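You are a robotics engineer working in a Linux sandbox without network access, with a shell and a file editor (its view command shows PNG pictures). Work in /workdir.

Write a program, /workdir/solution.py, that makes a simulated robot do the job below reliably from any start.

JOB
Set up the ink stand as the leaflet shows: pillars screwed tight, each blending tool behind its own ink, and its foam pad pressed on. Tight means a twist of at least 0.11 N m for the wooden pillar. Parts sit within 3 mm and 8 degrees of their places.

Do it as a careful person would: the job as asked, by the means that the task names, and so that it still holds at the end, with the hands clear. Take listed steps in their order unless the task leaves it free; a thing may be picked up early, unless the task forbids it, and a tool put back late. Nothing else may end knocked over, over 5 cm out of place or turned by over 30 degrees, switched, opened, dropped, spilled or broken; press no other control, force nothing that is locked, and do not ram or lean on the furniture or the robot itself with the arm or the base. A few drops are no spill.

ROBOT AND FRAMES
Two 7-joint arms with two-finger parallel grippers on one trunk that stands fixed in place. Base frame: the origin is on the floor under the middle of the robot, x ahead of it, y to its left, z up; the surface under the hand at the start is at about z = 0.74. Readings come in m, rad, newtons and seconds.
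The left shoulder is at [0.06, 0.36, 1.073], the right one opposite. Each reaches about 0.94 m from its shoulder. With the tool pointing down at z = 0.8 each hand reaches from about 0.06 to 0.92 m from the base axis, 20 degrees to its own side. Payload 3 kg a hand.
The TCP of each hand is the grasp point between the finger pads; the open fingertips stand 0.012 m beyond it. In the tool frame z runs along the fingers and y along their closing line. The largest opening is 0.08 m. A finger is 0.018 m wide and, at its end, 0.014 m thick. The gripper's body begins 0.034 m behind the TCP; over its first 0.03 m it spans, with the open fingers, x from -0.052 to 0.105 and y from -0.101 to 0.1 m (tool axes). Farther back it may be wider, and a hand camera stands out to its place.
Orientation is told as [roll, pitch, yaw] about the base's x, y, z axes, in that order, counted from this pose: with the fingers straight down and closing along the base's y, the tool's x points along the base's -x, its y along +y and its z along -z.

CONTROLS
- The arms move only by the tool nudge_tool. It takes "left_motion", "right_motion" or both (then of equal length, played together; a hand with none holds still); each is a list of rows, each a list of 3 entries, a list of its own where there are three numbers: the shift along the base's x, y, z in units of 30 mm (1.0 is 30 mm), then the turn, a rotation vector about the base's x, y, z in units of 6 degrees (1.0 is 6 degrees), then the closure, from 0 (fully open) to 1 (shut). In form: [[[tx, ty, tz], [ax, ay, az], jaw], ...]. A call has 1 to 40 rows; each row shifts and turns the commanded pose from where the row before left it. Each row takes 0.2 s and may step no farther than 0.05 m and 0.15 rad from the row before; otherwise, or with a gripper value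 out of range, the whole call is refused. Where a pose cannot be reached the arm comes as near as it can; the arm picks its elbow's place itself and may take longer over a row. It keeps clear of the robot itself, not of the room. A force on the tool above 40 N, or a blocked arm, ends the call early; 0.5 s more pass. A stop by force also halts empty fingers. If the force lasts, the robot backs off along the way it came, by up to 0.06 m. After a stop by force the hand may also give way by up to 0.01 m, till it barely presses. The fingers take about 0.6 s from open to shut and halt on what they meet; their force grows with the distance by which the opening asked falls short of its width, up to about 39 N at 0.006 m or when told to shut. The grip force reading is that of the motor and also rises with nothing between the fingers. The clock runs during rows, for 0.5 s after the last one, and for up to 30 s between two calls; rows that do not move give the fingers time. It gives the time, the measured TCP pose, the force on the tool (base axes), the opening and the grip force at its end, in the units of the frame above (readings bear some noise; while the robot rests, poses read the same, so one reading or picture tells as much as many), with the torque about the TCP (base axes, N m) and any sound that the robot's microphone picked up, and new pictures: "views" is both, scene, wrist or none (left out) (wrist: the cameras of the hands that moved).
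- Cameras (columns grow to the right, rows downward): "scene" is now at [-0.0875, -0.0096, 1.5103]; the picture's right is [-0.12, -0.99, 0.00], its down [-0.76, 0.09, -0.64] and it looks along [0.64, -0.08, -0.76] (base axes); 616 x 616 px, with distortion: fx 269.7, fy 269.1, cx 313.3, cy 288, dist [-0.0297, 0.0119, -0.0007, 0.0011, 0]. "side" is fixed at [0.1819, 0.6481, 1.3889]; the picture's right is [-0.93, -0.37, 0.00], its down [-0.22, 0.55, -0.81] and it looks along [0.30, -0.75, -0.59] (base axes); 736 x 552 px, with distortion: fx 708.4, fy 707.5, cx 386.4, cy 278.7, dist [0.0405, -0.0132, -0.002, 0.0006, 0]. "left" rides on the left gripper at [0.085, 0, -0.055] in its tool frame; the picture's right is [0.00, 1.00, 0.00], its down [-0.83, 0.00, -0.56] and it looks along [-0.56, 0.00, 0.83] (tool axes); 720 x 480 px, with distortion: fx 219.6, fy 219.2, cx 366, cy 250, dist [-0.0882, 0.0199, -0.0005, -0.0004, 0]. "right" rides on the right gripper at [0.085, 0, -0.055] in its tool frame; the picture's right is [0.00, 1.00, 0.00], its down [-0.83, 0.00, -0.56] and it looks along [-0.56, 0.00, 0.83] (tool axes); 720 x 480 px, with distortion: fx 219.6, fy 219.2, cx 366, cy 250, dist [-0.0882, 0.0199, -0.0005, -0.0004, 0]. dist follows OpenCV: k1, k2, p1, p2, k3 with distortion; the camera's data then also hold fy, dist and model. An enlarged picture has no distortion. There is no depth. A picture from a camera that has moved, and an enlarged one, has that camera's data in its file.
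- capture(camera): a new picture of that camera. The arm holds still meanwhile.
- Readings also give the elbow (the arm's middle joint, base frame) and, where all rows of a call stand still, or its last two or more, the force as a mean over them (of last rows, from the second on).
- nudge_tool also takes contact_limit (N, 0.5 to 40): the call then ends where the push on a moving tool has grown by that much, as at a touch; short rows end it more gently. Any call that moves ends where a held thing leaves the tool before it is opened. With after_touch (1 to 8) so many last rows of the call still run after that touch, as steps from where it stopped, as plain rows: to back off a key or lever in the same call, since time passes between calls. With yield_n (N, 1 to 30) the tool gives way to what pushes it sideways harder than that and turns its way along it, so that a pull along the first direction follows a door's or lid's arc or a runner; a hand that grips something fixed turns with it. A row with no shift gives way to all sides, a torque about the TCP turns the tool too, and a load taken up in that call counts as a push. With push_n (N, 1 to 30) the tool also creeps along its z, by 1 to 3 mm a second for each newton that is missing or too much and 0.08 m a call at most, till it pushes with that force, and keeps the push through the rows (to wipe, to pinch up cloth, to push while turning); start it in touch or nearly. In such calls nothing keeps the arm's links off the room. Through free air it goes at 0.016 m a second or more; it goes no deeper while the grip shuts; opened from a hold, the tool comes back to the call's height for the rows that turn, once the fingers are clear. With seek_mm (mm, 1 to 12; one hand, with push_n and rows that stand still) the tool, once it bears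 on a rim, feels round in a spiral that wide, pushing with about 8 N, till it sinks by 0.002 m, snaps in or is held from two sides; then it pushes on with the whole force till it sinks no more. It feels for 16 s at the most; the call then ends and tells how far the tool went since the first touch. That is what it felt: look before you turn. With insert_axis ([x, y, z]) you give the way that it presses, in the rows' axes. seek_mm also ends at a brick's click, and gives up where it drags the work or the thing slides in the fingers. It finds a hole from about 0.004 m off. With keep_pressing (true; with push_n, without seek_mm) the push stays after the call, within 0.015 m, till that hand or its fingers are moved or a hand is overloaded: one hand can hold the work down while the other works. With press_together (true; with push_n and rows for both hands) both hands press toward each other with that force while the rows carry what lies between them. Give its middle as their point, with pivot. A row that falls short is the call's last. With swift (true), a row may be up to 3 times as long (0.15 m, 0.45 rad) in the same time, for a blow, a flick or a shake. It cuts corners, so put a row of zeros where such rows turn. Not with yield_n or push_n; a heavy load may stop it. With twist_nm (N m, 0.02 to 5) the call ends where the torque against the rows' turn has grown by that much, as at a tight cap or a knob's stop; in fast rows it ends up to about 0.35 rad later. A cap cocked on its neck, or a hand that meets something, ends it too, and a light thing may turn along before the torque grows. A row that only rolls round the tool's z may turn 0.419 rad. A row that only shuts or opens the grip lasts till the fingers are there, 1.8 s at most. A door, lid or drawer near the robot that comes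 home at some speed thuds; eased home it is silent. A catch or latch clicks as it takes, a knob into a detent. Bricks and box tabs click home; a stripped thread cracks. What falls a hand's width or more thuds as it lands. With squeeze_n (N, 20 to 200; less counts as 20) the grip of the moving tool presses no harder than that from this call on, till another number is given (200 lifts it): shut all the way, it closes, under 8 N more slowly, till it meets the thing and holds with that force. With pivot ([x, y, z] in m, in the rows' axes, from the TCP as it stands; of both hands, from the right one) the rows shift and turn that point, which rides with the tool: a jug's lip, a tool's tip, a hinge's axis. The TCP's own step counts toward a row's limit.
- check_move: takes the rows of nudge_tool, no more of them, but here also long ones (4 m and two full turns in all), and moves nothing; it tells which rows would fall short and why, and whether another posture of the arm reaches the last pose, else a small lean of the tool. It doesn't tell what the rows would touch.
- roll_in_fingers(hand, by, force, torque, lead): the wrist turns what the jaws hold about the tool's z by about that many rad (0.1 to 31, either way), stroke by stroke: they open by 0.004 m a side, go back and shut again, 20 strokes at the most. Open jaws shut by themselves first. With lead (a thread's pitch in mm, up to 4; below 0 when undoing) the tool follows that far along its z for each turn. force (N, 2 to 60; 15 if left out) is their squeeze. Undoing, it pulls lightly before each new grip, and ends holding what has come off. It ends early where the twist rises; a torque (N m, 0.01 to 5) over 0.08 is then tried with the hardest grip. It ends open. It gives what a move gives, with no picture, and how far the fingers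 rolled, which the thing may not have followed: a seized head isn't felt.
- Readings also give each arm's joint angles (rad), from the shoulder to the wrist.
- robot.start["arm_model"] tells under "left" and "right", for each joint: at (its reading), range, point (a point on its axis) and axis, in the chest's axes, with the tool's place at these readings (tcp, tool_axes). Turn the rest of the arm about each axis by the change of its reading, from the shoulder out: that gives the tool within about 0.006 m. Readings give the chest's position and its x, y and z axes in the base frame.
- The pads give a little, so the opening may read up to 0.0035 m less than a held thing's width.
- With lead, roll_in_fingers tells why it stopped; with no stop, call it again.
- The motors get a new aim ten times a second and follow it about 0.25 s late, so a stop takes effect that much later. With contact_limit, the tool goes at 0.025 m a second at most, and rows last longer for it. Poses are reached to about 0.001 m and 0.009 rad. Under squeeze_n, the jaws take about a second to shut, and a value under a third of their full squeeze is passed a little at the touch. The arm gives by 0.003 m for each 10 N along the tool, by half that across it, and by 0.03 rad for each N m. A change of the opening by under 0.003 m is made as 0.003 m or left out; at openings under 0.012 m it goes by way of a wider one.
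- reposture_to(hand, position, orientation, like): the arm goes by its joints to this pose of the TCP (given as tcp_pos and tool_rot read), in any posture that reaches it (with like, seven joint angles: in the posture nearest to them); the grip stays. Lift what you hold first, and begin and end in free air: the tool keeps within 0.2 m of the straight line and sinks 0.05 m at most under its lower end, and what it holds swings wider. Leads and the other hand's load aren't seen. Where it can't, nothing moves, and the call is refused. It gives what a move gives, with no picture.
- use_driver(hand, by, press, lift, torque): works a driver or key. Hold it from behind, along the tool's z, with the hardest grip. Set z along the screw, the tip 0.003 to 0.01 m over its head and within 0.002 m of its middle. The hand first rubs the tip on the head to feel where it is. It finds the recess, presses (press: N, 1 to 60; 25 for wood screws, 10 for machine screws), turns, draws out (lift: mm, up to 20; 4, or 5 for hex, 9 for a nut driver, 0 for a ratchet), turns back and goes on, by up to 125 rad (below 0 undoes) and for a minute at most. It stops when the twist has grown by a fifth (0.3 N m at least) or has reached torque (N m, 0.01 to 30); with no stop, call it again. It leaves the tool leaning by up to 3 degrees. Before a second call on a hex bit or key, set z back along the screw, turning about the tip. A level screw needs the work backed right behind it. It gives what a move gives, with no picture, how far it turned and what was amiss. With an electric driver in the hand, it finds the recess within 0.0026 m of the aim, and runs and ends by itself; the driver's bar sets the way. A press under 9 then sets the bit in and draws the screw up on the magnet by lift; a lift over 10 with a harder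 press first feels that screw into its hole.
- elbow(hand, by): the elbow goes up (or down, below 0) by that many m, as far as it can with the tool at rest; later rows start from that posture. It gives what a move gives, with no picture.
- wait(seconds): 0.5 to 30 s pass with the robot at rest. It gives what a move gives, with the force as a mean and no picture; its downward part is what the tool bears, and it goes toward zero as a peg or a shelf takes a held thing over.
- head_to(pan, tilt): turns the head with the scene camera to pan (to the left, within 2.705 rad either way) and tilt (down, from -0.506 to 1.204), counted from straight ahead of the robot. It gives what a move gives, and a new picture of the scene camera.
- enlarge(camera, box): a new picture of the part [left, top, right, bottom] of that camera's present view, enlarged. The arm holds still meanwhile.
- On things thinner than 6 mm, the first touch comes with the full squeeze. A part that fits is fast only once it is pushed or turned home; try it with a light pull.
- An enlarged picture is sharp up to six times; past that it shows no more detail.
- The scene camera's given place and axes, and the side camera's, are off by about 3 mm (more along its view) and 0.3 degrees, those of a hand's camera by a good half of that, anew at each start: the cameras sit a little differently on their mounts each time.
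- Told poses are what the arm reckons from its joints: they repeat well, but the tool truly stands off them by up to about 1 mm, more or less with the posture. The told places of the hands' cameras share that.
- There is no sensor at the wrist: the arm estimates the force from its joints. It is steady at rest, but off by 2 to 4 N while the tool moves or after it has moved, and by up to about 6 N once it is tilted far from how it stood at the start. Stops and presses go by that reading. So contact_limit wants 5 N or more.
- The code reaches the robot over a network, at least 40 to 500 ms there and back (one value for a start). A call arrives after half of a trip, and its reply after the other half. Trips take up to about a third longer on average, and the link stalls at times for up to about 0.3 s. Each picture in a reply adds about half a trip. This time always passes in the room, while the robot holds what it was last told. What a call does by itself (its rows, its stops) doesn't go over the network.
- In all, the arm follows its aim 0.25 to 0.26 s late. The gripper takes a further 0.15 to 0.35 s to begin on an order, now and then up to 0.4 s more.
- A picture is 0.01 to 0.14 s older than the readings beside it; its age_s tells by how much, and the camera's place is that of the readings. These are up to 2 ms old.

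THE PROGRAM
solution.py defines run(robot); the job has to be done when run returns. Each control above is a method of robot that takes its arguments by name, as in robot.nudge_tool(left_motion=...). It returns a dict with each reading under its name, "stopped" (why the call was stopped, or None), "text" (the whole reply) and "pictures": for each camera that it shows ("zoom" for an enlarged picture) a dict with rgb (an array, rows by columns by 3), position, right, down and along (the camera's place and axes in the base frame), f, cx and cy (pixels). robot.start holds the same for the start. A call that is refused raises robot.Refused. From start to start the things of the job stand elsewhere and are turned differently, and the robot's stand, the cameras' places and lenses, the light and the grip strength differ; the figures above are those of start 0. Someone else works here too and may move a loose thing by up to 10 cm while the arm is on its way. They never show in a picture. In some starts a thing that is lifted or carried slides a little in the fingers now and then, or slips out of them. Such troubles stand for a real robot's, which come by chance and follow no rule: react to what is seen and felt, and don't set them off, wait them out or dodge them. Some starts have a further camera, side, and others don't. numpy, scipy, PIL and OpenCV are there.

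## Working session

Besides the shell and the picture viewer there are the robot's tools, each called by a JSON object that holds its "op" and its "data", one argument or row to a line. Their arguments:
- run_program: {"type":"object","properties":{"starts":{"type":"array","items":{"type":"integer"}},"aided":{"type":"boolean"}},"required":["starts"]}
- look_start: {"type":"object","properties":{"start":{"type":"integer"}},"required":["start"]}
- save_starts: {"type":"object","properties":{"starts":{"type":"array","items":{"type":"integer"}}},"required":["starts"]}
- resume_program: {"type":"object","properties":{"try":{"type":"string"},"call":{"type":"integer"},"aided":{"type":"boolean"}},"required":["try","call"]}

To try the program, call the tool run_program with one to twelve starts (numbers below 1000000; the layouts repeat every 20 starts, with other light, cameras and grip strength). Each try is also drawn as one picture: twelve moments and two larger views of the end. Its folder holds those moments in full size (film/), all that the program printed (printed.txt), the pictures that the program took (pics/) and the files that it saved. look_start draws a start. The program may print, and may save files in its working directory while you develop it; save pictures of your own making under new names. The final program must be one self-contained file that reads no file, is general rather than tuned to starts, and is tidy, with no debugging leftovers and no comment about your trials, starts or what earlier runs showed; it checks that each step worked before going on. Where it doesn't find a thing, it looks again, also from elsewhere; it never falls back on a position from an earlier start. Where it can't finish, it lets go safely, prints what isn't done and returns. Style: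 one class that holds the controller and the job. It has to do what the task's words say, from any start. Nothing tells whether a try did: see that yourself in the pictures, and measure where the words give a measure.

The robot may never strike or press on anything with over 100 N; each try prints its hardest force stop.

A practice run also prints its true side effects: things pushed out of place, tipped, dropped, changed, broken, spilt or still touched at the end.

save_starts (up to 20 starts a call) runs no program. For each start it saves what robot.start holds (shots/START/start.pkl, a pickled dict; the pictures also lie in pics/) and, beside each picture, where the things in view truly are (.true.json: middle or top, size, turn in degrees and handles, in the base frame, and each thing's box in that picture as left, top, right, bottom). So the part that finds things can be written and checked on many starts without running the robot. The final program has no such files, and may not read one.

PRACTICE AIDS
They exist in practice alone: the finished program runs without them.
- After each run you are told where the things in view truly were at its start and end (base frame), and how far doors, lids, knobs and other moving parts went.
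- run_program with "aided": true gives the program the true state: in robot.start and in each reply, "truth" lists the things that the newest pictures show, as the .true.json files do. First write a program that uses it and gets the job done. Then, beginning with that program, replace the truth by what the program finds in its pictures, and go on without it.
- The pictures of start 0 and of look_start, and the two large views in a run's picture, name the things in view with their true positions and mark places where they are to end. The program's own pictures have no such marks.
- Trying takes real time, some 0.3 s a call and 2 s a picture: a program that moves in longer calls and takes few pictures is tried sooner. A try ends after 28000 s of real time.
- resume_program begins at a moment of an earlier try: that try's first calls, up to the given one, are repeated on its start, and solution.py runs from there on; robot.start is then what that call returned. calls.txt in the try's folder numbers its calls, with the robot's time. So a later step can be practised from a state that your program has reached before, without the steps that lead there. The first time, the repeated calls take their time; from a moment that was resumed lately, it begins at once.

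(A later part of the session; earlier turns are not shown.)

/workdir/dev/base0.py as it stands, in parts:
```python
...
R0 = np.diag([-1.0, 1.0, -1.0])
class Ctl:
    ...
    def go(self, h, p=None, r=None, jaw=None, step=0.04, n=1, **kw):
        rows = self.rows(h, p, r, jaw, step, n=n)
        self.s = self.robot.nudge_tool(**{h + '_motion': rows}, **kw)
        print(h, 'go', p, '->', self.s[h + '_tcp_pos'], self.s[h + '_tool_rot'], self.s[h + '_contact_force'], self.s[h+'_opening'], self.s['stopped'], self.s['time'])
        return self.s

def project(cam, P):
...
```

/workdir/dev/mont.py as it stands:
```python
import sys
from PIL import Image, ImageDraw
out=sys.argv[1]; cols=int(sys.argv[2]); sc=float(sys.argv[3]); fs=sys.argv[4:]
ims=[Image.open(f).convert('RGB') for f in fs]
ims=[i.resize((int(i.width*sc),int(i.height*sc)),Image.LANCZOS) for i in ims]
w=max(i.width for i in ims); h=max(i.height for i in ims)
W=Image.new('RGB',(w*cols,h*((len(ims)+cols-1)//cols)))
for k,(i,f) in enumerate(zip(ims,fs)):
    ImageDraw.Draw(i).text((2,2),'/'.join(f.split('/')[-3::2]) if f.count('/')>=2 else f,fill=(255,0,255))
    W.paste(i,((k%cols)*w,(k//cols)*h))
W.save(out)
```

View /workdir/pics/m.png

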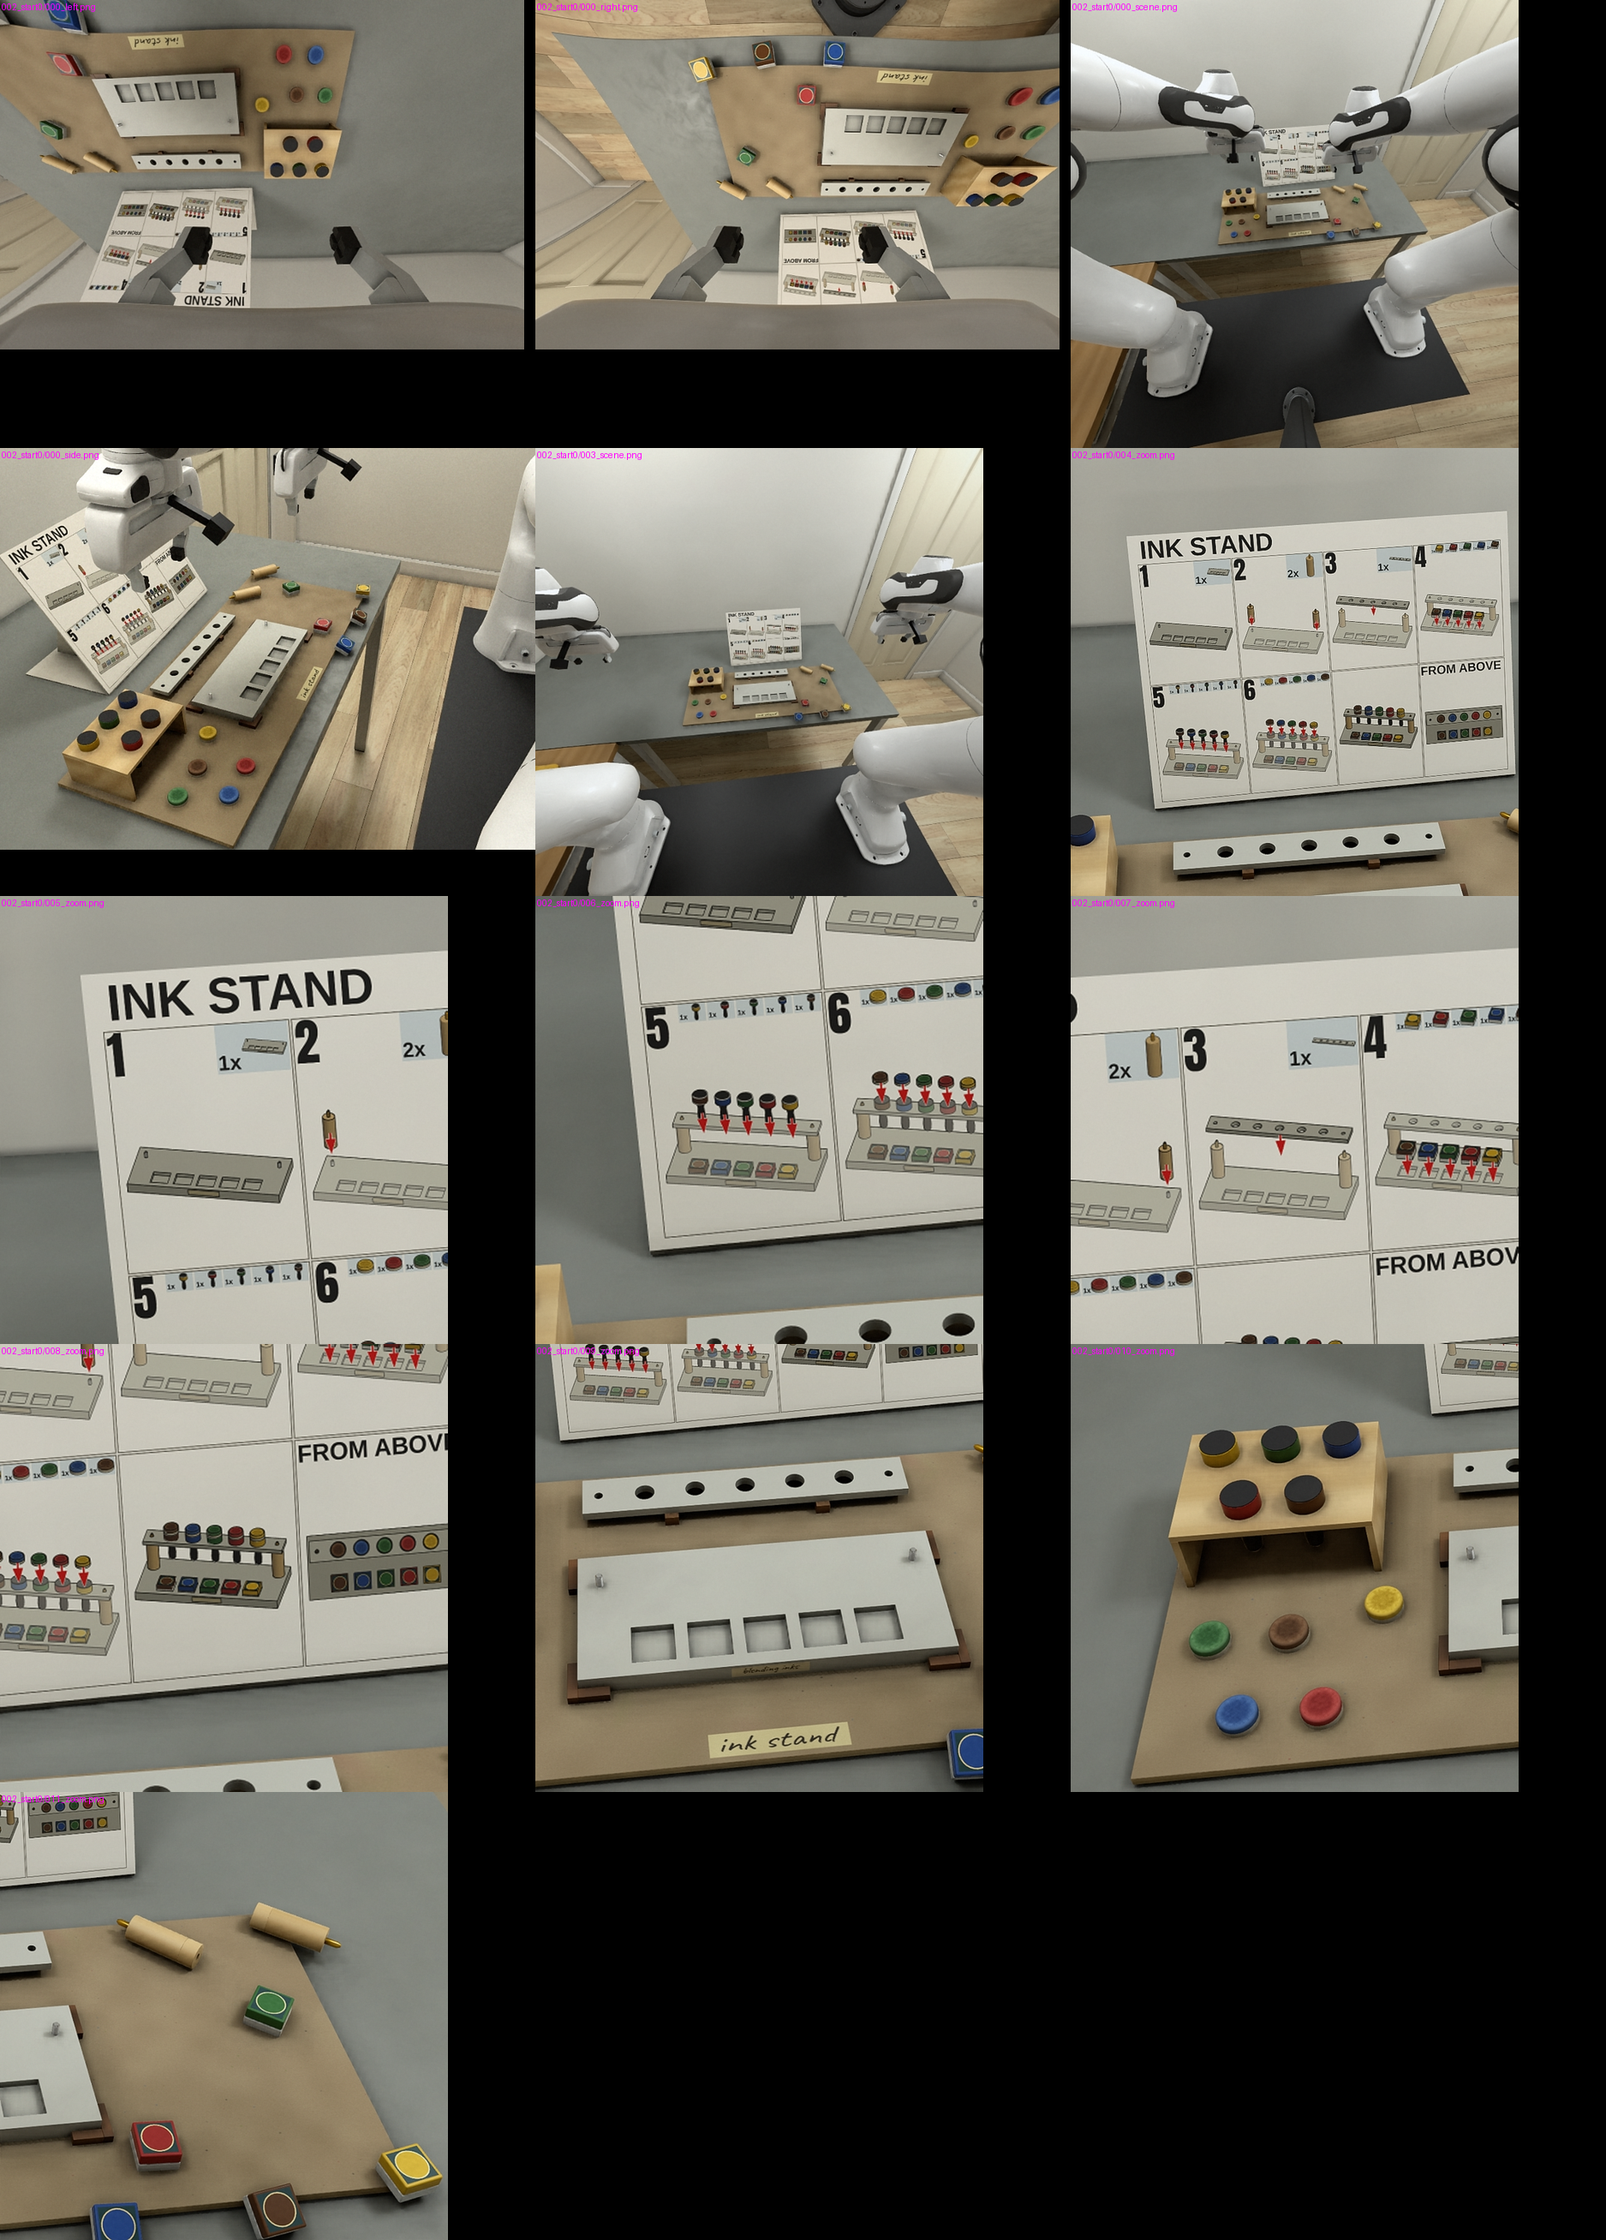

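```bash
cd /workdir; cat >> dev/base0.py <<'EOF'

def zoom_at(robot, cam, name, P, radius):
    """enlarge around a 3D point"""
    P = np.array(P, float)
    d = P - cam['position']; d /= np.linalg.norm(d)
    a = np.cross(d, cam['down']); a /= np.linalg.norm(a); b = np.cross(d, a)
    uv = project(cam, [P + radius * (np.cos(t) * a + np.sin(t) * b) for t in np.arange(8) * np.pi / 4])
    lo, hi = uv.min(0), uv.max(0)
    H, W = cam['rgb'].shape[:2]
    box = [int(max(0, lo[0])), int(max(0, lo[1])), int(min(W, hi[0])), int(min(H, hi[1]))]
    z = robot.enlarge(camera=name, box=box)
    p = z['pictures']['zoom']
    print('zoom', box, p['f'], p['cx'], p['cy'], p['rgb'].shape, z['text'][-160:], [k for k in z if k not in ('text', 'pictures')])
    return p
def yaw(d, pitch=0, roll=0):
    return Rot.from_euler('xyz', np.radians([roll, pitch, d]))
EOF
cat dev/base0.py > solution.py; cat >> solution.py <<'EOF'
def run(robot):
    c = Ctl(robot)
    T = {t['name']: t for t in robot.start['truth']}
    rail = np.array(T['five hole rail']['centre'])
    c.go('left', [0.45, 0.5, 1.1])
    log = []
    def view(h, p, r, targets):
        s = c.go(h, p, r, views='wrist')
        cam = s['pictures'][h]
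        for P, rad in targets:
            zoom_at(robot, cam, h, P, rad)
    base = rail + [-0.135, 0, 0]
    view('right', base + [0.09, 0, 0.16], yaw(0), [(base, 0.12), (rail, 0.1)])
    view('right', base + [0.0, 0.09, 0.16], yaw(90), [(base, 0.14)])
    stud = base + [0.035, -0.125, 0.005]
    view('right', stud + [0.0, 0, 0.05], yaw(0), [(stud, 0.02)])
    view('right', stud + [0.0, 0, 0.05], yaw(90), [(stud, 0.02)])
    c.go('right', stud + [0.0, 0, 0.15], yaw(0))
    pil = np.array([0.66, -0.27, 0.77])
    view('right', pil + [-0.05, 0, 0.10], yaw(0), [(pil, 0.07)])
    view('right', pil + [0.0, -0.05, 0.10], yaw(90), [(pil, 0.07)])
    view('right', pil + [0.0, 0.05, 0.10], yaw(-80), [(pil, 0.07)])
    pad = np.array(T['yellow foam pad']['centre'])
    view('left', pad + [-0.03, 0, 0.15], yaw(0), [])
    view('left', pad + [-0.04, 0.04, 0.03], yaw(0), [(pad, 0.025), (T['brown blending tool']['centre'], 0.05)])
    c.go('left', pad + [-0.03, 0, 0.15])
EOF
python3 - <<'EOF'
import pickle, numpy as np
from scipy.spatial.transform import Rotation as Rot
for i in range(8):
    s=pickle.load(open(f'/workdir/shots/{i}/start.pkl','rb'))
    for h in ('left','right'):
        R=Rot.from_euler('xyz',s[h+'_tool_rot']).as_matrix()@np.diag([-1,1,-1]); c=s['pictures'][h]
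        print(i,h,np.round(R.T@(c['position']-s[h+'_tcp_pos']),4),np.round(R.T@c['along'],4),np.round(R.T@c['right'],4),c['f'],c['fy'],c['cx'],c['cy'],c['dist'][:2],c['rgb'].shape)
    c=s['pictures']['scene']; print('   ',c['position'],c['f'],c['rgb'].shape)
EOF
```

```text
0 left [ 0.0859  0.001  -0.0543] [-0.5619  0.      0.8273] [3.e-04 1.e+00 2.e-04] 219.6 219.2 366.0 250.0 [-0.0882  0.0199] (480, 720, 3)
0 right [ 0.0855 -0.     -0.0551] [-5.620e-01 -6.000e-04  8.271e-01] [-7.e-04  1.e+00  4.e-04] 219.6 219.2 366.0 250.0 [-0.0882  0.0199] (480, 720, 3)
    [-0.0875 -0.0096  1.5103] 269.7 (616, 616, 3)
1 left [ 0.0866  0.0004 -0.0541] [-0.5636 -0.0012  0.8261] [-7.e-04  1.e+00  9.e-04] 219.6 219.2 366.0 250.0 [-0.0882  0.0199] (480, 720, 3)
1 right [ 0.0854 -0.0005 -0.0551] [-0.5633 -0.0015  0.8263] [-0.001   1.      0.0012] 219.6 219.2 366.0 250.0 [-0.0882  0.0199] (480, 720, 3)
    [-8.7400e-02 -5.0000e-04  1.5096e+00] 257.5 (616, 616, 3)
2 left [ 0.0864 -0.001  -0.0537] [-5.618e-01 -6.000e-04  8.272e-01] [-1.2e-03  1.0e+00 -1.0e-04] 219.6 219.2 366.0 250.0 [-0.0882  0.0199] (480, 720, 3)
2 right [ 0.0852 -0.0007 -0.0548] [-0.5617 -0.002   0.8273] [-2.9e-03  1.0e+00  5.0e-04] 219.6 219.2 366.0 250.0 [-0.0882  0.0199] (480, 720, 3)
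    [-0.0926  0.0099  1.5036] 333.6 (616, 616, 3)
3 left [ 0.0862 -0.0002 -0.0541] [-0.5621 -0.0011  0.827 ] [1.0e-04 1.0e+00 1.4e-03] 219.6 219.2 366.0 250.0 [-0.0882  0.0199] (480, 720, 3)
3 right [ 0.0854 -0.0004 -0.0549] [-5.624e-01 -7.000e-04  8.269e-01] [4.0e-04 1.0e+00 1.1e-03] 219.6 219.2 366.0 250.0 [-0.0882  0.0199] (480, 720, 3)
    [-8.4800e-02 -1.1000e-03  1.5136e+00] 342.3 (616, 616, 3)
4 left [ 0.0866 -0.0003 -0.0542] [-0.5612  0.0021  0.8276] [ 0.002   1.     -0.0012] 219.6 219.2 366.0 250.0 [-0.0882  0.0199] (480, 720, 3)
4 right [ 0.0852 -0.0005 -0.0548] [-0.562   0.0019  0.8272] [ 0.0014  1.     -0.0013] 219.6 219.2 366.0 250.0 [-0.0882  0.0199] (480, 720, 3)
    [-0.0919 -0.0098  1.5044] 286.0 (616, 616, 3)
5 left [ 0.0862 -0.0006 -0.0542] [-5.608e-01  6.000e-04  8.280e-01] [ 5.e-04  1.e+00 -4.e-04] 219.6 219.2 366.0 250.0 [-0.0882  0.0199] (480, 720, 3)
5 right [ 0.0852 -0.0002 -0.055 ] [-5.608e-01 -5.000e-04  8.280e-01] [3.e-04 1.e+00 8.e-04] 219.6 219.2 366.0 250.0 [-0.0882  0.0199] (480, 720, 3)
    [-0.0839 -0.0196  1.5192] 251.6 (616, 616, 3)
6 left [ 0.0853  0.0012 -0.054 ] [-0.5621  0.0015  0.8271] [ 6.0e-04  1.0e+00 -1.4e-03] 219.6 219.2 366.0 250.0 [-0.0882  0.0199] (480, 720, 3)
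6 right [ 0.0853  0.0003 -0.0552] [-0.5619  0.0024  0.8273] [ 0.0015  1.     -0.0018] 219.6 219.2 366.0 250.0 [-0.0882  0.0199] (480, 720, 3)
    [-0.0848 -0.0171  1.5165] 343.0 (616, 616, 3)
7 left [ 0.0841 -0.0011 -0.0543] [-0.5616  0.0011  0.8275] [ 1.e-03  1.e+00 -7.e-04] 219.6 219.2 366.0 250.0 [-0.0882  0.0199] (480, 720, 3)
7 right [ 0.0846  0.0001 -0.0552] [-5.622e-01  4.000e-04  8.270e-01] [9.e-04 1.e+00 2.e-04] 219.6 219.2 366.0 250.0 [-0.0882  0.0199] (480, 720, 3)
    [-0.0923 -0.0143  1.5048] 300.6 (616, 616, 3)
```

{"op": "run_program", "data": {
  "starts": [3],
  "aided": true
}}

```text
start 3: the program ran to its end; ended at 34 s after 22 calls; force stops 0; side effects: none; picture: runs/003_start3/film.png
truly, at the start (base frame, m): five hole rail middle [0.655, 0.02, 0.764], turned -90.0 degrees; brown ink cube middle [0.409, 0.081, 0.76], turned 151.0 degrees; brown blending tool middle [0.59, 0.275, 0.793], turned -90.0 degrees; brown foam pad middle [0.505, 0.29, 0.755], turned -90.0 degrees; blue ink cube middle [0.381, 0.006, 0.755], turned -84.0 degrees; blue blending tool middle [0.65, 0.25, 0.793], turned -90.0 degrees; blue foam pad middle [0.435, 0.32, 0.755], turned -90.0 degrees; green ink cube middle [0.384, -0.145, 0.757], turned 52.0 degrees; green blending tool middle [0.65, 0.3, 0.793], turned -90.0 degrees; green foam pad middle [0.514, 0.359, 0.755], turned 73.0 degrees; red ink cube middle [0.676, -0.341, 0.76], turned 54.0 degrees; red blending tool middle [0.59, 0.325, 0.793], turned -90.0 degrees; red foam pad middle [0.426, 0.272, 0.755], turned -15.0 degrees; yellow ink cube middle [0.558, -0.319, 0.76], turned -147.0 degrees; yellow blending tool middle [0.65, 0.35, 0.793], turned -90.0 degrees; yellow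 foam pad middle [0.505, 0.23, 0.755], turned -90.0 degrees
truly, at the end (base frame, m): five hole rail middle [0.655, 0.02, 0.764], turned -90.0 degrees; brown ink cube middle [0.409, 0.081, 0.76], turned 151.0 degrees; brown blending tool middle [0.59, 0.275, 0.793], turned -90.0 degrees; brown foam pad middle [0.505, 0.29, 0.755], turned -90.0 degrees; blue ink cube middle [0.381, 0.006, 0.755], turned -84.0 degrees; blue blending tool middle [0.65, 0.25, 0.793], turned -90.0 degrees; blue foam pad middle [0.435, 0.32, 0.755], turned -90.0 degrees; green ink cube middle [0.384, -0.145, 0.757], turned 52.0 degrees; green blending tool middle [0.65, 0.3, 0.793], turned -90.0 degrees; green foam pad middle [0.514, 0.359, 0.755], turned 73.0 degrees; red ink cube middle [0.676, -0.341, 0.76], turned 54.0 degrees; red blending tool middle [0.59, 0.325, 0.793], turned -90.0 degrees; red foam pad middle [0.426, 0.272, 0.755], turned -15.0 degrees; yellow ink cube middle [0.558, -0.319, 0.76], turned -147.0 degrees; yellow blending tool middle [0.65, 0.35, 0.793], turned -90.0 degrees; yellow foam pad middle [0.505, 0.23, 0.755], turned -90.0 degrees
h']
right go [0.52  0.11  0.924] -> [0.52, 0.1101, 0.9238] [0.0, 0.0, 1.567] [1.0, -0.6, -1.2] 0.08 None 7.7
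zoom [189, 0, 538, 241] 395.0 364.2 498.2 (482, 720, 3) 1.80 times; it has an f, cx and cy of its own ['stopped', '1.80 times; it has an f, cx and cy of its own', 'truth']
right go [ 0.555 -0.105  0.819] -> [0.5546, -0.1051, 0.8199] [0.0, -0.001, -0.002] [0.1, -1.0, 1.1] 0.08 None 10.9
zoom [334, 235, 399, 300] 1616.9 356.1 110.9 (482, 720, 3) 7.36 times; it has an f, cx and cy of its own ['stopped', '7.36 times; it has an f, cx and cy of its own', 'truth']
right go [ 0.555 -0.105  0.819] -> [0.5547, -0.1052, 0.8183] [0.002, -0.004, 1.576] [-0.5, -1.0, 0.4] 0.08 None 14.1
zoom [332, 237, 397, 302] 1616.9 370.8 95.9 (482, 720, 3) 7.36 times; it has an f, cx and cy of its own ['stopped', '7.36 times; it has an f, cx and cy of its own', 'truth']
right go [ 0.555 -0.105  0.919] -> [0.5545, -0.1049, 0.9191] [0.002, 0.004, 0.0] [0.2, 0.2, -0.6] 0.08 None 17.2
right go [ 0.61 -0.27  0.87] -> [0.6104, -0.2702, 0.8704] [0.003, 0.005, 0.004] [-0.5, 0.4, 1.4] 0.08 None 18.8
zoom [291, 204, 440, 353] 691.7 361.3 147.0 (482, 720, 3) 3.15 times; it has an f, cx and cy of its own ['stopped', '3.15 times; it has an f, cx and cy of its own', 'truth']
right go [ 0.66 -0.32  0.87] -> [0.6588, -0.3202, 0.8701] [-0.002, -0.005, 1.569] [0.3, -0.2, -0.3] 0.08 None 22.0
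zoom [290, 203, 438, 353] 687.1 366.2 149.2 (482, 720, 3) 3.13 times; it has an f, cx and cy of its own ['stopped', '3.13 times; it has an f, cx and cy of its own', 'truth']
right go [ 0.66 -0.22  0.87] -> [0.662, -0.219, 0.8703] [0.0, -0.002, -1.402] [-0.4, -1.5, 0.0] 0.08 None 27.1
zoom [279, 202, 428, 352] 685.0 400.6 152.5 (482, 720, 3) 3.12 times; it has an f, cx and cy of its own ['stopped', '3.12 times; it has an f, cx and cy of its own', 'truth']
left go [0.475 0.23  0.905] -> [0.4745, 0.2308, 0.9058] [0.0, 0.0, 0.0] [-0.2, 0.6, 1.9] 0.08 None 30.4
left go [0.465 0.27  0.785] -> [0.4643, 0.2702, 0.7847] [0.0, 0.0, 0.0] [-0.4, 0.6, 0.8] 0.08 None 31.8
zoom [264, 300, 342, 380] 1225.7 725.9 -281.4 (482, 720, 3) 5.58 times; it has an f, cx and cy of its own ['stopped', '5.58 times; it has an f, cx and cy of its own', 'truth']
zoom [307, 376, 438, 480] 863.4 331.0 -511.3 (482, 720, 3) 3.93 times; it has an f, cx and cy of its own ['stopped', '3.93 times; it has an f, cx and cy of its own', 'truth']
left go [0.475 0.23  0.905] -> [0.4756, 0.2302, 0.9049] [0.001, 0.0, 0.0] [0.8, -0.7, 1.1] 0.08 None 33.5
```

```bash
cd /workdir; ls runs/003_start3/pics/*.png | xargs -n1 basename | tr '\n' ' '; python3 dev/mont.py pics/m.png 2 1.0 runs/003_start3/pics/*zoom.png
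```

```text
000_left.png 000_right.png 000_scene.png 000_side.png 002_right.png 003_zoom.png 004_zoom.png 005_right.png 007_zoom.png 008_right.png 009_zoom.png 010_right.png 012_zoom.png 014_right.png 015_zoom.png 016_right.png 018_zoom.png 019_right.png 021_zoom.png 022_left.png 023_left.png 024_zoom.png 025_zoom.png 
```

View /workdir/pics/m.png

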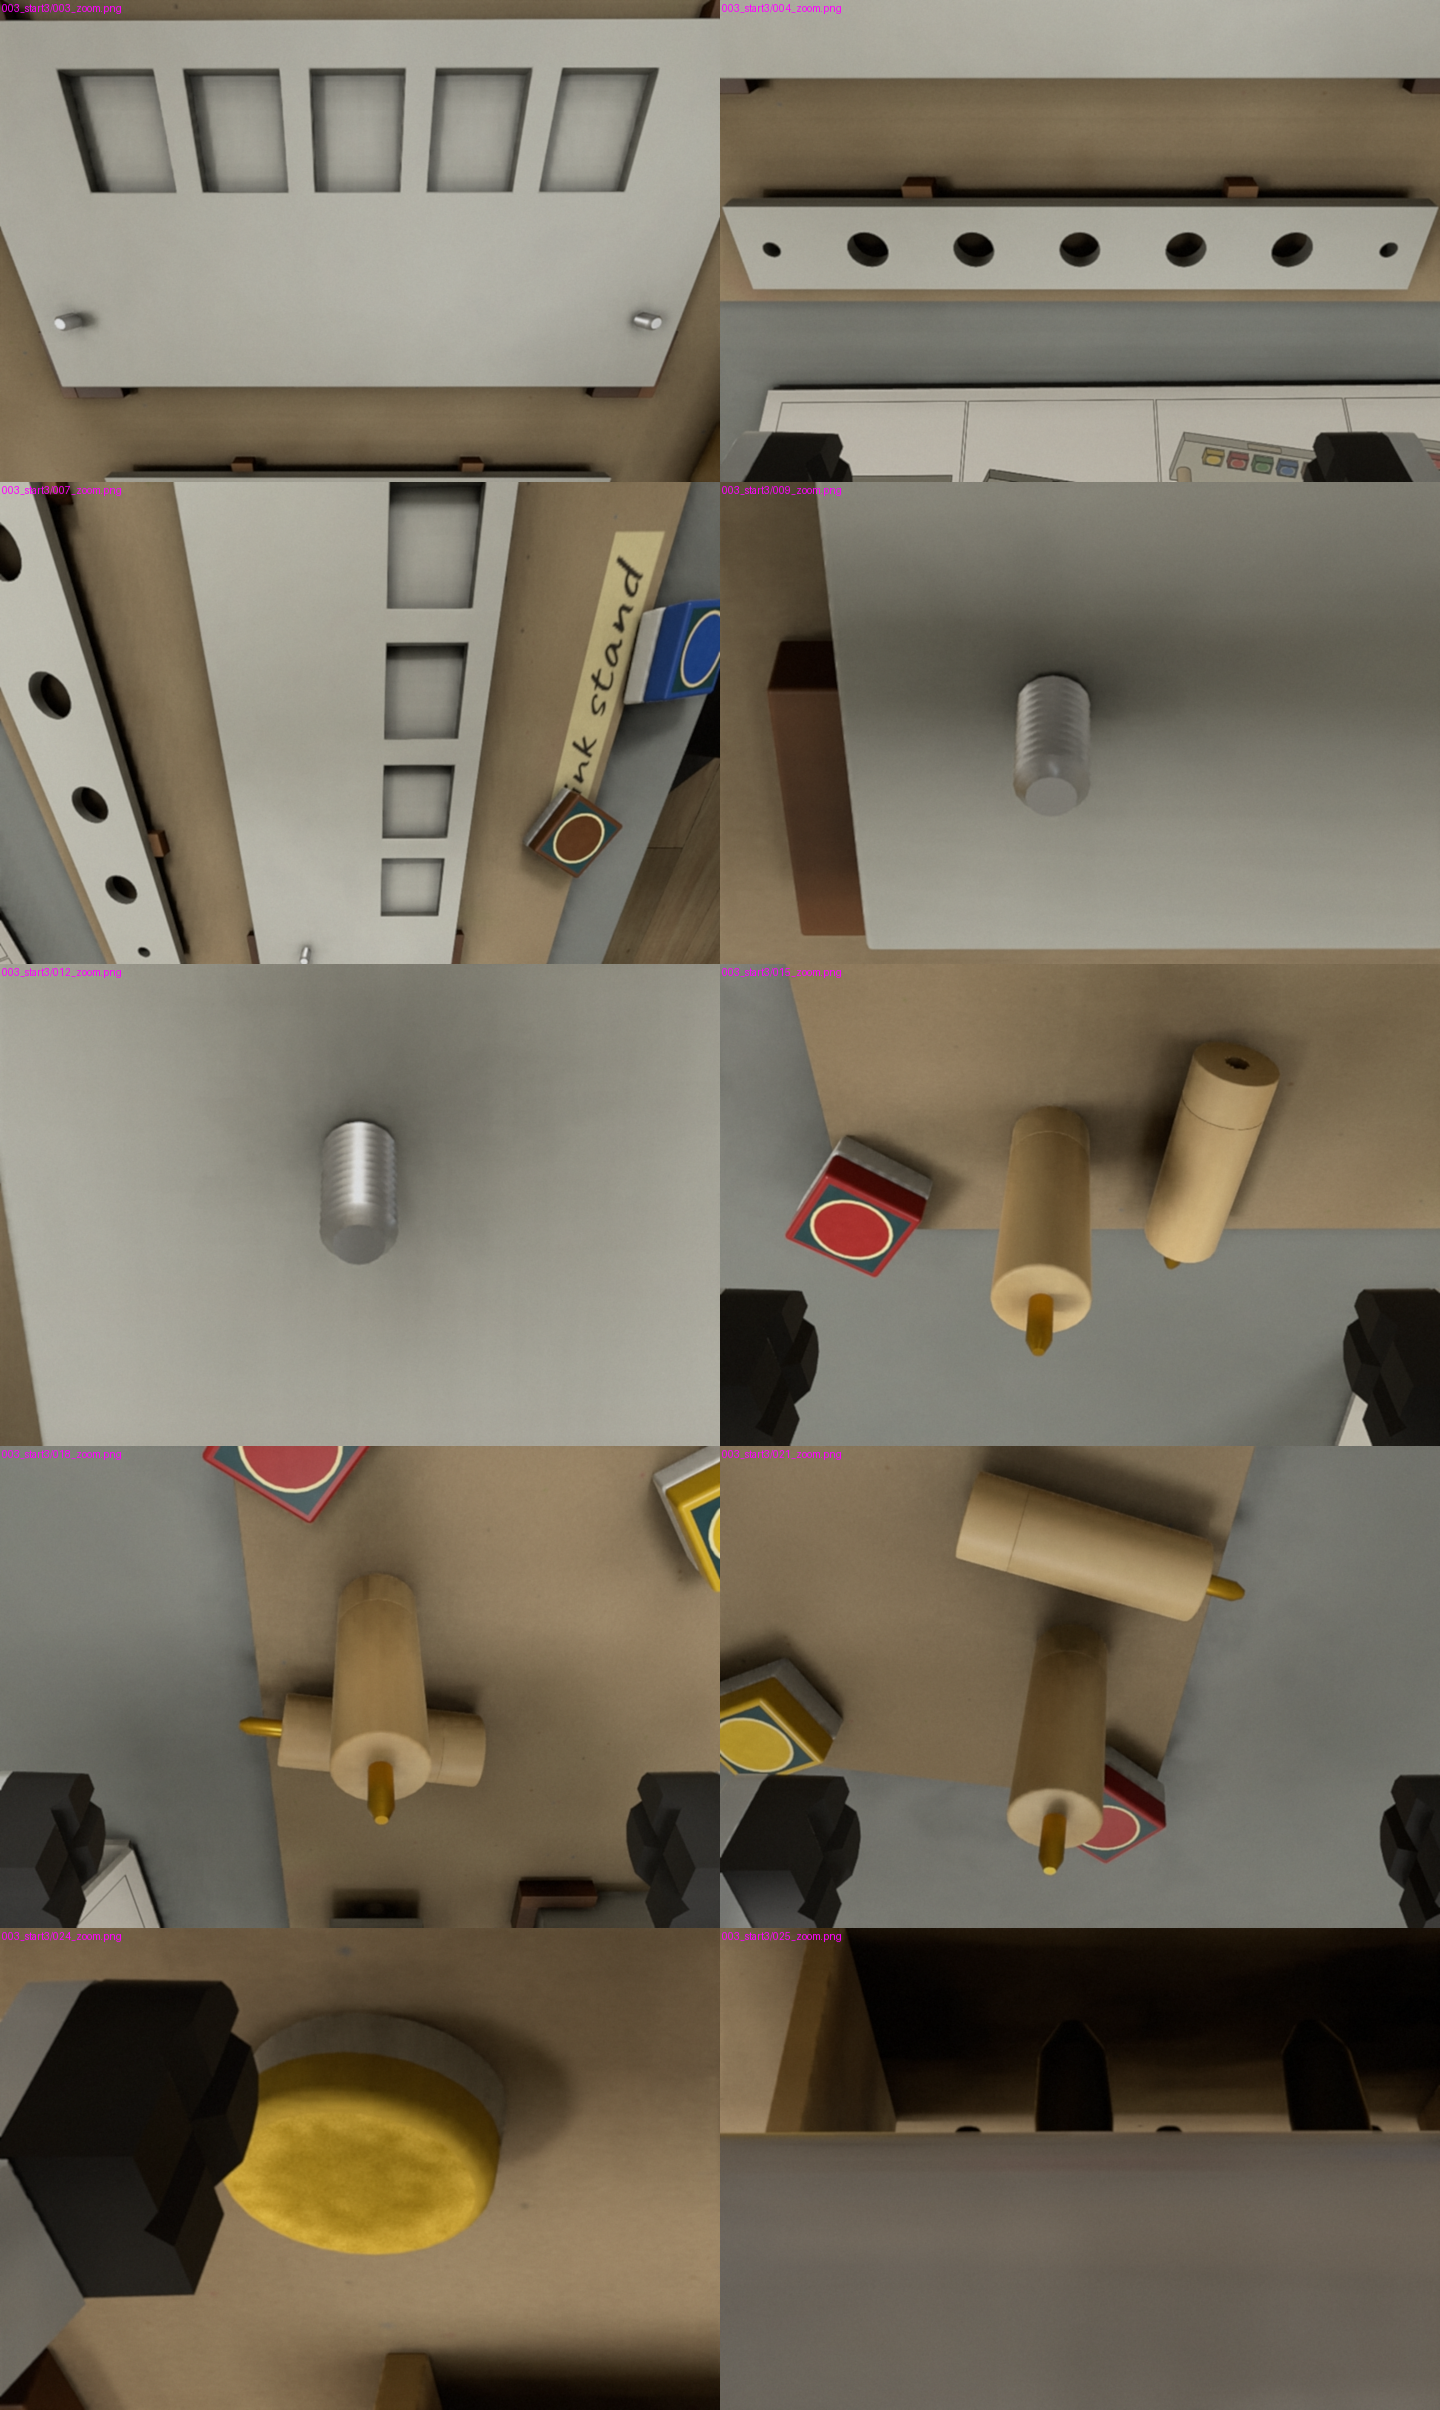

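```bash
cd /workdir; cat > dev/util.py <<'EOF'
import json, numpy as np, cv2, glob
from PIL import Image
np.set_printoptions(precision=4, suppress=True, linewidth=160)
def load(path):
    path = path[:-4] if path.endswith('.png') else path
    c = json.load(open(path + '.json'))
    for k in ('position', 'right', 'down', 'along', 'dist'):
        if k in c: c[k] = np.array(c[k], float)
    c['rgb'] = np.array(Image.open(path + '.png').convert('RGB'))
    return c
def ray(c, uv):
    uv = np.atleast_2d(np.array(uv, float))
    K = np.array([[c['f'], 0, c['cx']], [0, c.get('fy', c['f']), c['cy']], [0, 0, 1]])
    n = cv2.undistortPoints(uv[:, None], K, c.get('dist', np.zeros(5)))[:, 0]
    d = n[:, :1] * c['right'] + n[:, 1:] * c['down'] + c['along']
    return d / np.linalg.norm(d, axis=1, keepdims=True)
def onz(c, uv, z):
    d = ray(c, uv); return c['position'] + d * ((z - c['position'][2]) / d[:, 2:])
def tri(*obs):
    A = np.zeros((3, 3)); b = np.zeros(3); Ms=[]
    for c, uv in obs:
        d = ray(c, uv)[0]; M = np.eye(3) - np.outer(d, d); A += M; b += M @ c['position']; Ms.append((M,c['position']))
    P = np.linalg.solve(A, b)
    return P, [round(float(np.linalg.norm(M@(P-p)))*1000,2) for M,p in Ms]
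EOF
cat > /tmp/a.py <<'EOF'
import sys; sys.path.insert(0,'dev')
from util import *
L=lambda n: load(f'runs/003_start3/pics/{n:03d}_zoom')
a,b,c,d,e=L(3),L(4),L(7),L(9),L(12)
print('stud top',tri((d,(1051-720,796-482)),(e,(358,1244-964)),(a,(60,324))))
print('stud top L',tri((a,(655.5,323)),(c,(304,960-482))) , onz(a,[(655.5,323),(60,324)],0.777))
print('pocket corner',tri((a,(540,191)),(c,(387,608-482))),tri((a,(427,191)),(c,(385,739-482))),tri((a,(92,192)),(c,(381,915-482))),tri((a,(57,69)),(c,(438,915-482))))
for z in (0.765,0.766):
  print(onz(a,[(57,69),(153,69),(92,192),(177,192),(309,69),(406,69),(315,192),(401,192),(562,68),(659,68),(540,191),(626,191),(360,20),(63,386),(654,386)],z))
print('rail',onz(b,[(724-720,206),(1439-720,206),(753-720,289),(1408-720,289),(772-720,250),(763-720,250),(781-720,250),(868-720,250),(974-720,250),(1080-720,250),(1060-720,250),(1100-720,250),(1186-720,250),(1292-720,250),(1389-720,250)],0.768))
print('stud foot',onz(d,[(1053-720,674-482)],0.765), 'w', 74/1617*np.linalg.norm(d['position']-[.555,-.105,.771]), 51/1617*np.linalg.norm(d['position']-[.555,-.105,.777]))
f,g,h=L(15),L(18),L(21)
print('pin tip',tri((f,(1039-720,1353-964)),(g,(381,1820-1446)),(h,(1049-720,1871-1446))))
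print('top',tri((f,(1041-720,1299-964)),(g,(381,1768-1446)),(h,(1055-720,1818-1446))))
P=tri((f,(1041-720,1299-964)),(g,(381,1768-1446)),(h,(1055-720,1818-1446)))[0]
print(onz(f,[(991-720,1299-964),(1091-720,1299-964),(1028-720,1301-964),(1053-720,1301-964)],P[2]))
print('lying tip',tri((f,(1171-720,1266-964)),(g,(239,1725-1446)),(h,(1244-720,1593-1446))))
print('bore',onz(f,[(1237-720,1063-964),(1225-720,1061-964),(1250-720,1065-964)],0.762))
EOF
python3 /tmp/a.py
```

```text
stud top (array([ 0.5545, -0.1081,  0.7784]), [0.62, 1.05, 1.12])
stud top L (array([0.5418, 0.0995, 0.8548]), [0.02, 0.02]) [[ 0.5527  0.1496  0.777 ]
 [ 0.5538 -0.1095  0.777 ]]
pocket corner (array([0.5215, 0.0228, 0.9689]), [2.22, 2.22]) (array([0.5178, 0.028 , 0.9101]), [1.28, 1.28]) (array([0.5224, 0.0219, 0.9834]), [2.48, 2.48]) (array([0.5231, 0.0218, 0.9834]), [2.44, 2.44])
[[ 0.4739 -0.0861  0.765 ]
 [ 0.4739 -0.0523  0.765 ]
 [ 0.5078 -0.0857  0.765 ]
 [ 0.5077 -0.0519  0.765 ]
 [ 0.4737  0.0027  0.765 ]
 [ 0.4737  0.0368  0.765 ]
 [ 0.5076  0.003   0.765 ]
 [ 0.5075  0.0372  0.765 ]
 [ 0.4733  0.0917  0.765 ]
 [ 0.4732  0.1258  0.765 ]
 [ 0.5071  0.0923  0.765 ]
 [ 0.507   0.1265  0.765 ]
 [ 0.4623  0.0205  0.765 ]
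 [ 0.5836 -0.1268  0.765 ]
 [ 0.5828  0.168   0.765 ]]
[[ 0.4742 -0.0856  0.766 ]
 [ 0.4741 -0.052   0.766 ]
 [ 0.5079 -0.0852  0.766 ]
 [ 0.5078 -0.0515  0.766 ]
 [ 0.474   0.0027  0.766 ]
 [ 0.4739  0.0367  0.766 ]
 [ 0.5077  0.0031  0.766 ]
 [ 0.5076  0.0371  0.766 ]
 [ 0.4735  0.0913  0.766 ]
 [ 0.4735  0.1253  0.766 ]
 [ 0.5072  0.092   0.766 ]
 [ 0.5071  0.126   0.766 ]
 [ 0.4626  0.0205  0.766 ]
 [ 0.5833 -0.1261  0.766 ]
 [ 0.5825  0.1673  0.766 ]]
rail [[ 0.6332 -0.1207  0.768 ]
 [ 0.6324  0.1623  0.768 ]
 [ 0.6734 -0.1215  0.768 ]
 [ 0.6725  0.1627  0.768 ]
 [ 0.6535 -0.1076  0.768 ]
 [ 0.6535 -0.1113  0.768 ]
 [ 0.6535 -0.1038  0.768 ]
 [ 0.6534 -0.0677  0.768 ]
 [ 0.6533 -0.0237  0.768 ]
 [ 0.6532  0.0203  0.768 ]
 [ 0.6532  0.012   0.768 ]
 [ 0.6531  0.0286  0.768 ]
 [ 0.653   0.0643  0.768 ]
 [ 0.6529  0.1083  0.768 ]
 [ 0.6528  0.1485  0.768 ]]
stud foot [[ 0.5525 -0.1075  0.765 ]] w 0.006146619866432285 0.00409213495362734
pin tip (array([ 0.6555, -0.2803,  0.8281]), [0.09, 0.06, 0.08])
top (array([ 0.6555, -0.2803,  0.8131]), [0.2, 0.23, 0.23])
[[ 0.6554 -0.2925  0.8131]
 [ 0.6553 -0.2685  0.8131]
 [ 0.6561 -0.2836  0.8131]
 [ 0.656  -0.2776  0.8131]]
lying tip (array([ 0.7019, -0.2396,  0.7585]), [0.18, 0.18, 0.22])
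bore [[ 0.6194 -0.2284  0.762 ]
 [ 0.6188 -0.2318  0.762 ]
 [ 0.62   -0.2248  0.762 ]]
```

```bash
cd /workdir; sed -i "s/    print('zoom', box.*//" dev/base0.py; cat dev/base0.py > solution.py; cat >> solution.py <<'EOF'
def run(robot):
    c = Ctl(robot)
    P = np.array([0.45, -0.05, 1.05])
    c.go('right', P, yaw(0), jaw=0.6)
    r = yaw(-90, -45)
    campos = P + [0, 0.25, 0]
    tcp = campos - r.as_matrix() @ R0 @ [0.085, 0, -0.055]
    c.go('left', tcp + [0, 0.1, 0], r)
    def show(s):
        for h, cam in s['pictures'].items():
            if h in ('left', 'right'):
                R = Rot.from_euler('xyz', s[h + '_tool_rot']).as_matrix() @ R0
                print('mount', h, np.round(R.T @ (cam['position'] - s[h + '_tcp_pos']), 4), np.round(R.T @ cam['along'], 4), np.round(R.T @ cam['right'], 4))
    s = c.go('left', tcp, r, views='wrist'); show(s)
    cam = s['pictures']['left']
    zoom_at(robot, cam, 'left', P + [0, 0, 0.05], 0.13)
    zoom_at(robot, cam, 'left', P + [0, 0, 0.01], 0.03)
    show(c.go('right', P, yaw(90), views='wrist'))
    zoom_at(robot, cam, 'left', P + [0, 0, 0.05], 0.13)
    zoom_at(robot, cam, 'left', P + [0, 0, 0.01], 0.03)
    show(c.go('right', P, yaw(45), jaw=0.3, views='wrist'))
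    zoom_at(robot, cam, 'left', P + [0, 0, 0.01], 0.03)
    show(c.go('right', P, yaw(90), jaw=1, views='wrist'))
    zoom_at(robot, cam, 'left', P + [0, 0, 0.01], 0.03)
    z = robot.capture(camera='right'); print(z['text'], list(z))
    print(robot.check_move(right_motion=[[[30,0,0],[0,0,0],0]]))
    print(robot.check_move(right_motion=[[[0,0,0],[0,0,15],0],[[0,0,0],[0,0,15],0]]))
    print(robot.check_move(right_motion=[[[0,0,1],[0,0,0],0]]))
    print(robot.wait(seconds=0.5)['text'])
EOF
```

```text
(no output)
```

{"op": "run_program", "data": {
  "starts": [3],
  "aided": true
}}

```text
start 3: the program ran to its end; ended at 15 s after 17 calls; force stops 0; side effects: none; picture: runs/004_start3/film.png
truly, at the start (base frame, m): five hole rail middle [0.655, 0.02, 0.764], turned -90.0 degrees; brown ink cube middle [0.409, 0.081, 0.76], turned 151.0 degrees; brown blending tool middle [0.59, 0.275, 0.793], turned -90.0 degrees; brown foam pad middle [0.505, 0.29, 0.755], turned -90.0 degrees; blue ink cube middle [0.381, 0.006, 0.755], turned -84.0 degrees; blue blending tool middle [0.65, 0.25, 0.793], turned -90.0 degrees; blue foam pad middle [0.435, 0.32, 0.755], turned -90.0 degrees; green ink cube middle [0.384, -0.145, 0.757], turned 52.0 degrees; green blending tool middle [0.65, 0.3, 0.793], turned -90.0 degrees; green foam pad middle [0.514, 0.359, 0.755], turned 73.0 degrees; red ink cube middle [0.676, -0.341, 0.76], turned 54.0 degrees; red blending tool middle [0.59, 0.325, 0.793], turned -90.0 degrees; red foam pad middle [0.426, 0.272, 0.755], turned -15.0 degrees; yellow ink cube middle [0.558, -0.319, 0.76], turned -147.0 degrees; yellow blending tool middle [0.65, 0.35, 0.793], turned -90.0 degrees; yellow foam pad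 middle [0.505, 0.23, 0.755], turned -90.0 degrees
truly, at the end (base frame, m): five hole rail middle [0.655, 0.02, 0.764], turned -90.0 degrees; brown ink cube middle [0.409, 0.081, 0.76], turned 151.0 degrees; brown blending tool middle [0.59, 0.275, 0.793], turned -90.0 degrees; brown foam pad middle [0.505, 0.29, 0.755], turned -90.0 degrees; blue ink cube middle [0.381, 0.006, 0.755], turned -84.0 degrees; blue blending tool middle [0.65, 0.25, 0.793], turned -90.0 degrees; blue foam pad middle [0.435, 0.32, 0.755], turned -90.0 degrees; green ink cube middle [0.384, -0.145, 0.757], turned 52.0 degrees; green blending tool middle [0.65, 0.3, 0.793], turned -90.0 degrees; green foam pad middle [0.514, 0.359, 0.755], turned 73.0 degrees; red ink cube middle [0.676, -0.341, 0.76], turned 54.0 degrees; red blending tool middle [0.59, 0.325, 0.793], turned -90.0 degrees; red foam pad middle [0.426, 0.272, 0.755], turned -15.0 degrees; yellow ink cube middle [0.558, -0.319, 0.76], turned -147.0 degrees; yellow blending tool middle [0.65, 0.35, 0.793], turned -90.0 degrees; yellow foam pad middle [0.505, 0.23, 0.755], turned -90.0 degrees
 -84.0, 'tilt': 25, 'foot_top_z': [0.739, 0.771]}, {'name': 'blue blending tool', 'centre': [0.65, 0.25, 0.793], 'size': [0.03, 0.03, 0.067], 'yaw': -90.0, 'tilt': 0, 'foot_top_z': [0.76, 0.827]}, {'name': 'blue foam pad', 'centre': [0.435, 0.32, 0.755], 'size': [0.03, 0.03, 0.011], 'yaw': -90.0, 'tilt': 0, 'foot_top_z': [0.75, 0.761]}, {'name': 'green ink cube', 'centre': [0.384, -0.145, 0.757], 'size': [0.032, 0.032, 0.02], 'yaw': 52.0, 'tilt': 21, 'foot_top_z': [0.739, 0.774]}, {'name': 'green blending tool', 'centre': [0.65, 0.3, 0.793], 'size': [0.03, 0.03, 0.067], 'yaw': -90.0, 'tilt': 0, 'foot_top_z': [0.76, 0.827]}, {'name':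 'green foam pad', 'centre': [0.514, 0.359, 0.755], 'size': [0.03, 0.03, 0.011], 'yaw': 73.0, 'tilt': 0, 'foot_top_z': [0.75, 0.761]}, {'name': 'red ink cube', 'centre': [0.676, -0.341, 0.76], 'size': [0.032, 0.032, 0.02], 'yaw': 54.0, 'tilt': 0, 'foot_top_z': [0.75, 0.77]}, {'name': 'red blending tool', 'centre': [0.59, 0.325, 0.793], 'size': [0.03, 0.03, 0.067], 'yaw': -90.0, 'tilt': 0, 'foot_top_z': [0.76, 0.827]}, {'name': 'red foam pad', 'centre': [0.426, 0.272, 0.755], 'size': [0.03, 0.03, 0.011], 'yaw': -15.0, 'tilt': 0, 'foot_top_z': [0.75, 0.761]}, {'name': 'yellow ink cube', 'centre': [0.558, -0.319, 0.76], 'size': [0.032, 0.032, 0.02], 'yaw': -147.0, 'tilt': 0, 'foot_top_z': [0.75, 0.77]}, {'name': 'yellow blending tool', 'centre': [0.65, 0.35, 0.793], 'size': [0.03, 0.03, 0.067], 'yaw': -90.0, 'tilt': 0, 'foot_top_z': [0.76, 0.827]}, {'name': 'yellow foam pad', 'centre': [0.505, 0.23, 0.755], 'size': [0.03, 0.03, 0.011], 'yaw': -90.0, 'tilt': 0, 'foot_top_z': [0.75, 0.761]}], 'pictures': {}}
time: 14.7
left_tcp_pos: [0.4507, 0.1016, 1.0707]
left_tool_rot: [0.0, -0.785, -1.567]
left_contact_force: [-0.3, 1.3, -1.0]
left_mean force: [-0.42, 1.32, -0.99]
left_wrist_torque: [-0.24, -0.15, -0.05]
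left_opening: 0.08
left_finger_force: 0.0
left_joint angles: [0.613, -0.34, -0.199, 2.555, 0.958, 0.815, -1.803]
left_elbow: [0.0451, 0.3901, 1.3977]
right_tcp_pos: [0.4495, -0.0497, 1.0504]
right_tool_rot: [0.0, 0.002, 1.573]
right_contact_force: [-0.4, -0.4, 0.8]
right_mean force: [-0.34, -0.46, 0.84]
right_wrist_torque: [0.12, -0.15, 0.17]
right_opening: 0.0
right_finger_force: 25.2
right_joint angles: [0.532, -0.124, 0.136, 2.267, 0.019, 0.998, -0.915]
right_elbow: [0.09, -0.3288, 1.3969]
chest position: [-0.0001, -0.0001, 1.0728]
chest axes: [[1.0, 0.0, 0.0], [0.0, 1.0, 0.0], [0.0, 0.0, 1.0]]
head pan, tilt: [-0.014, 0.827]
```

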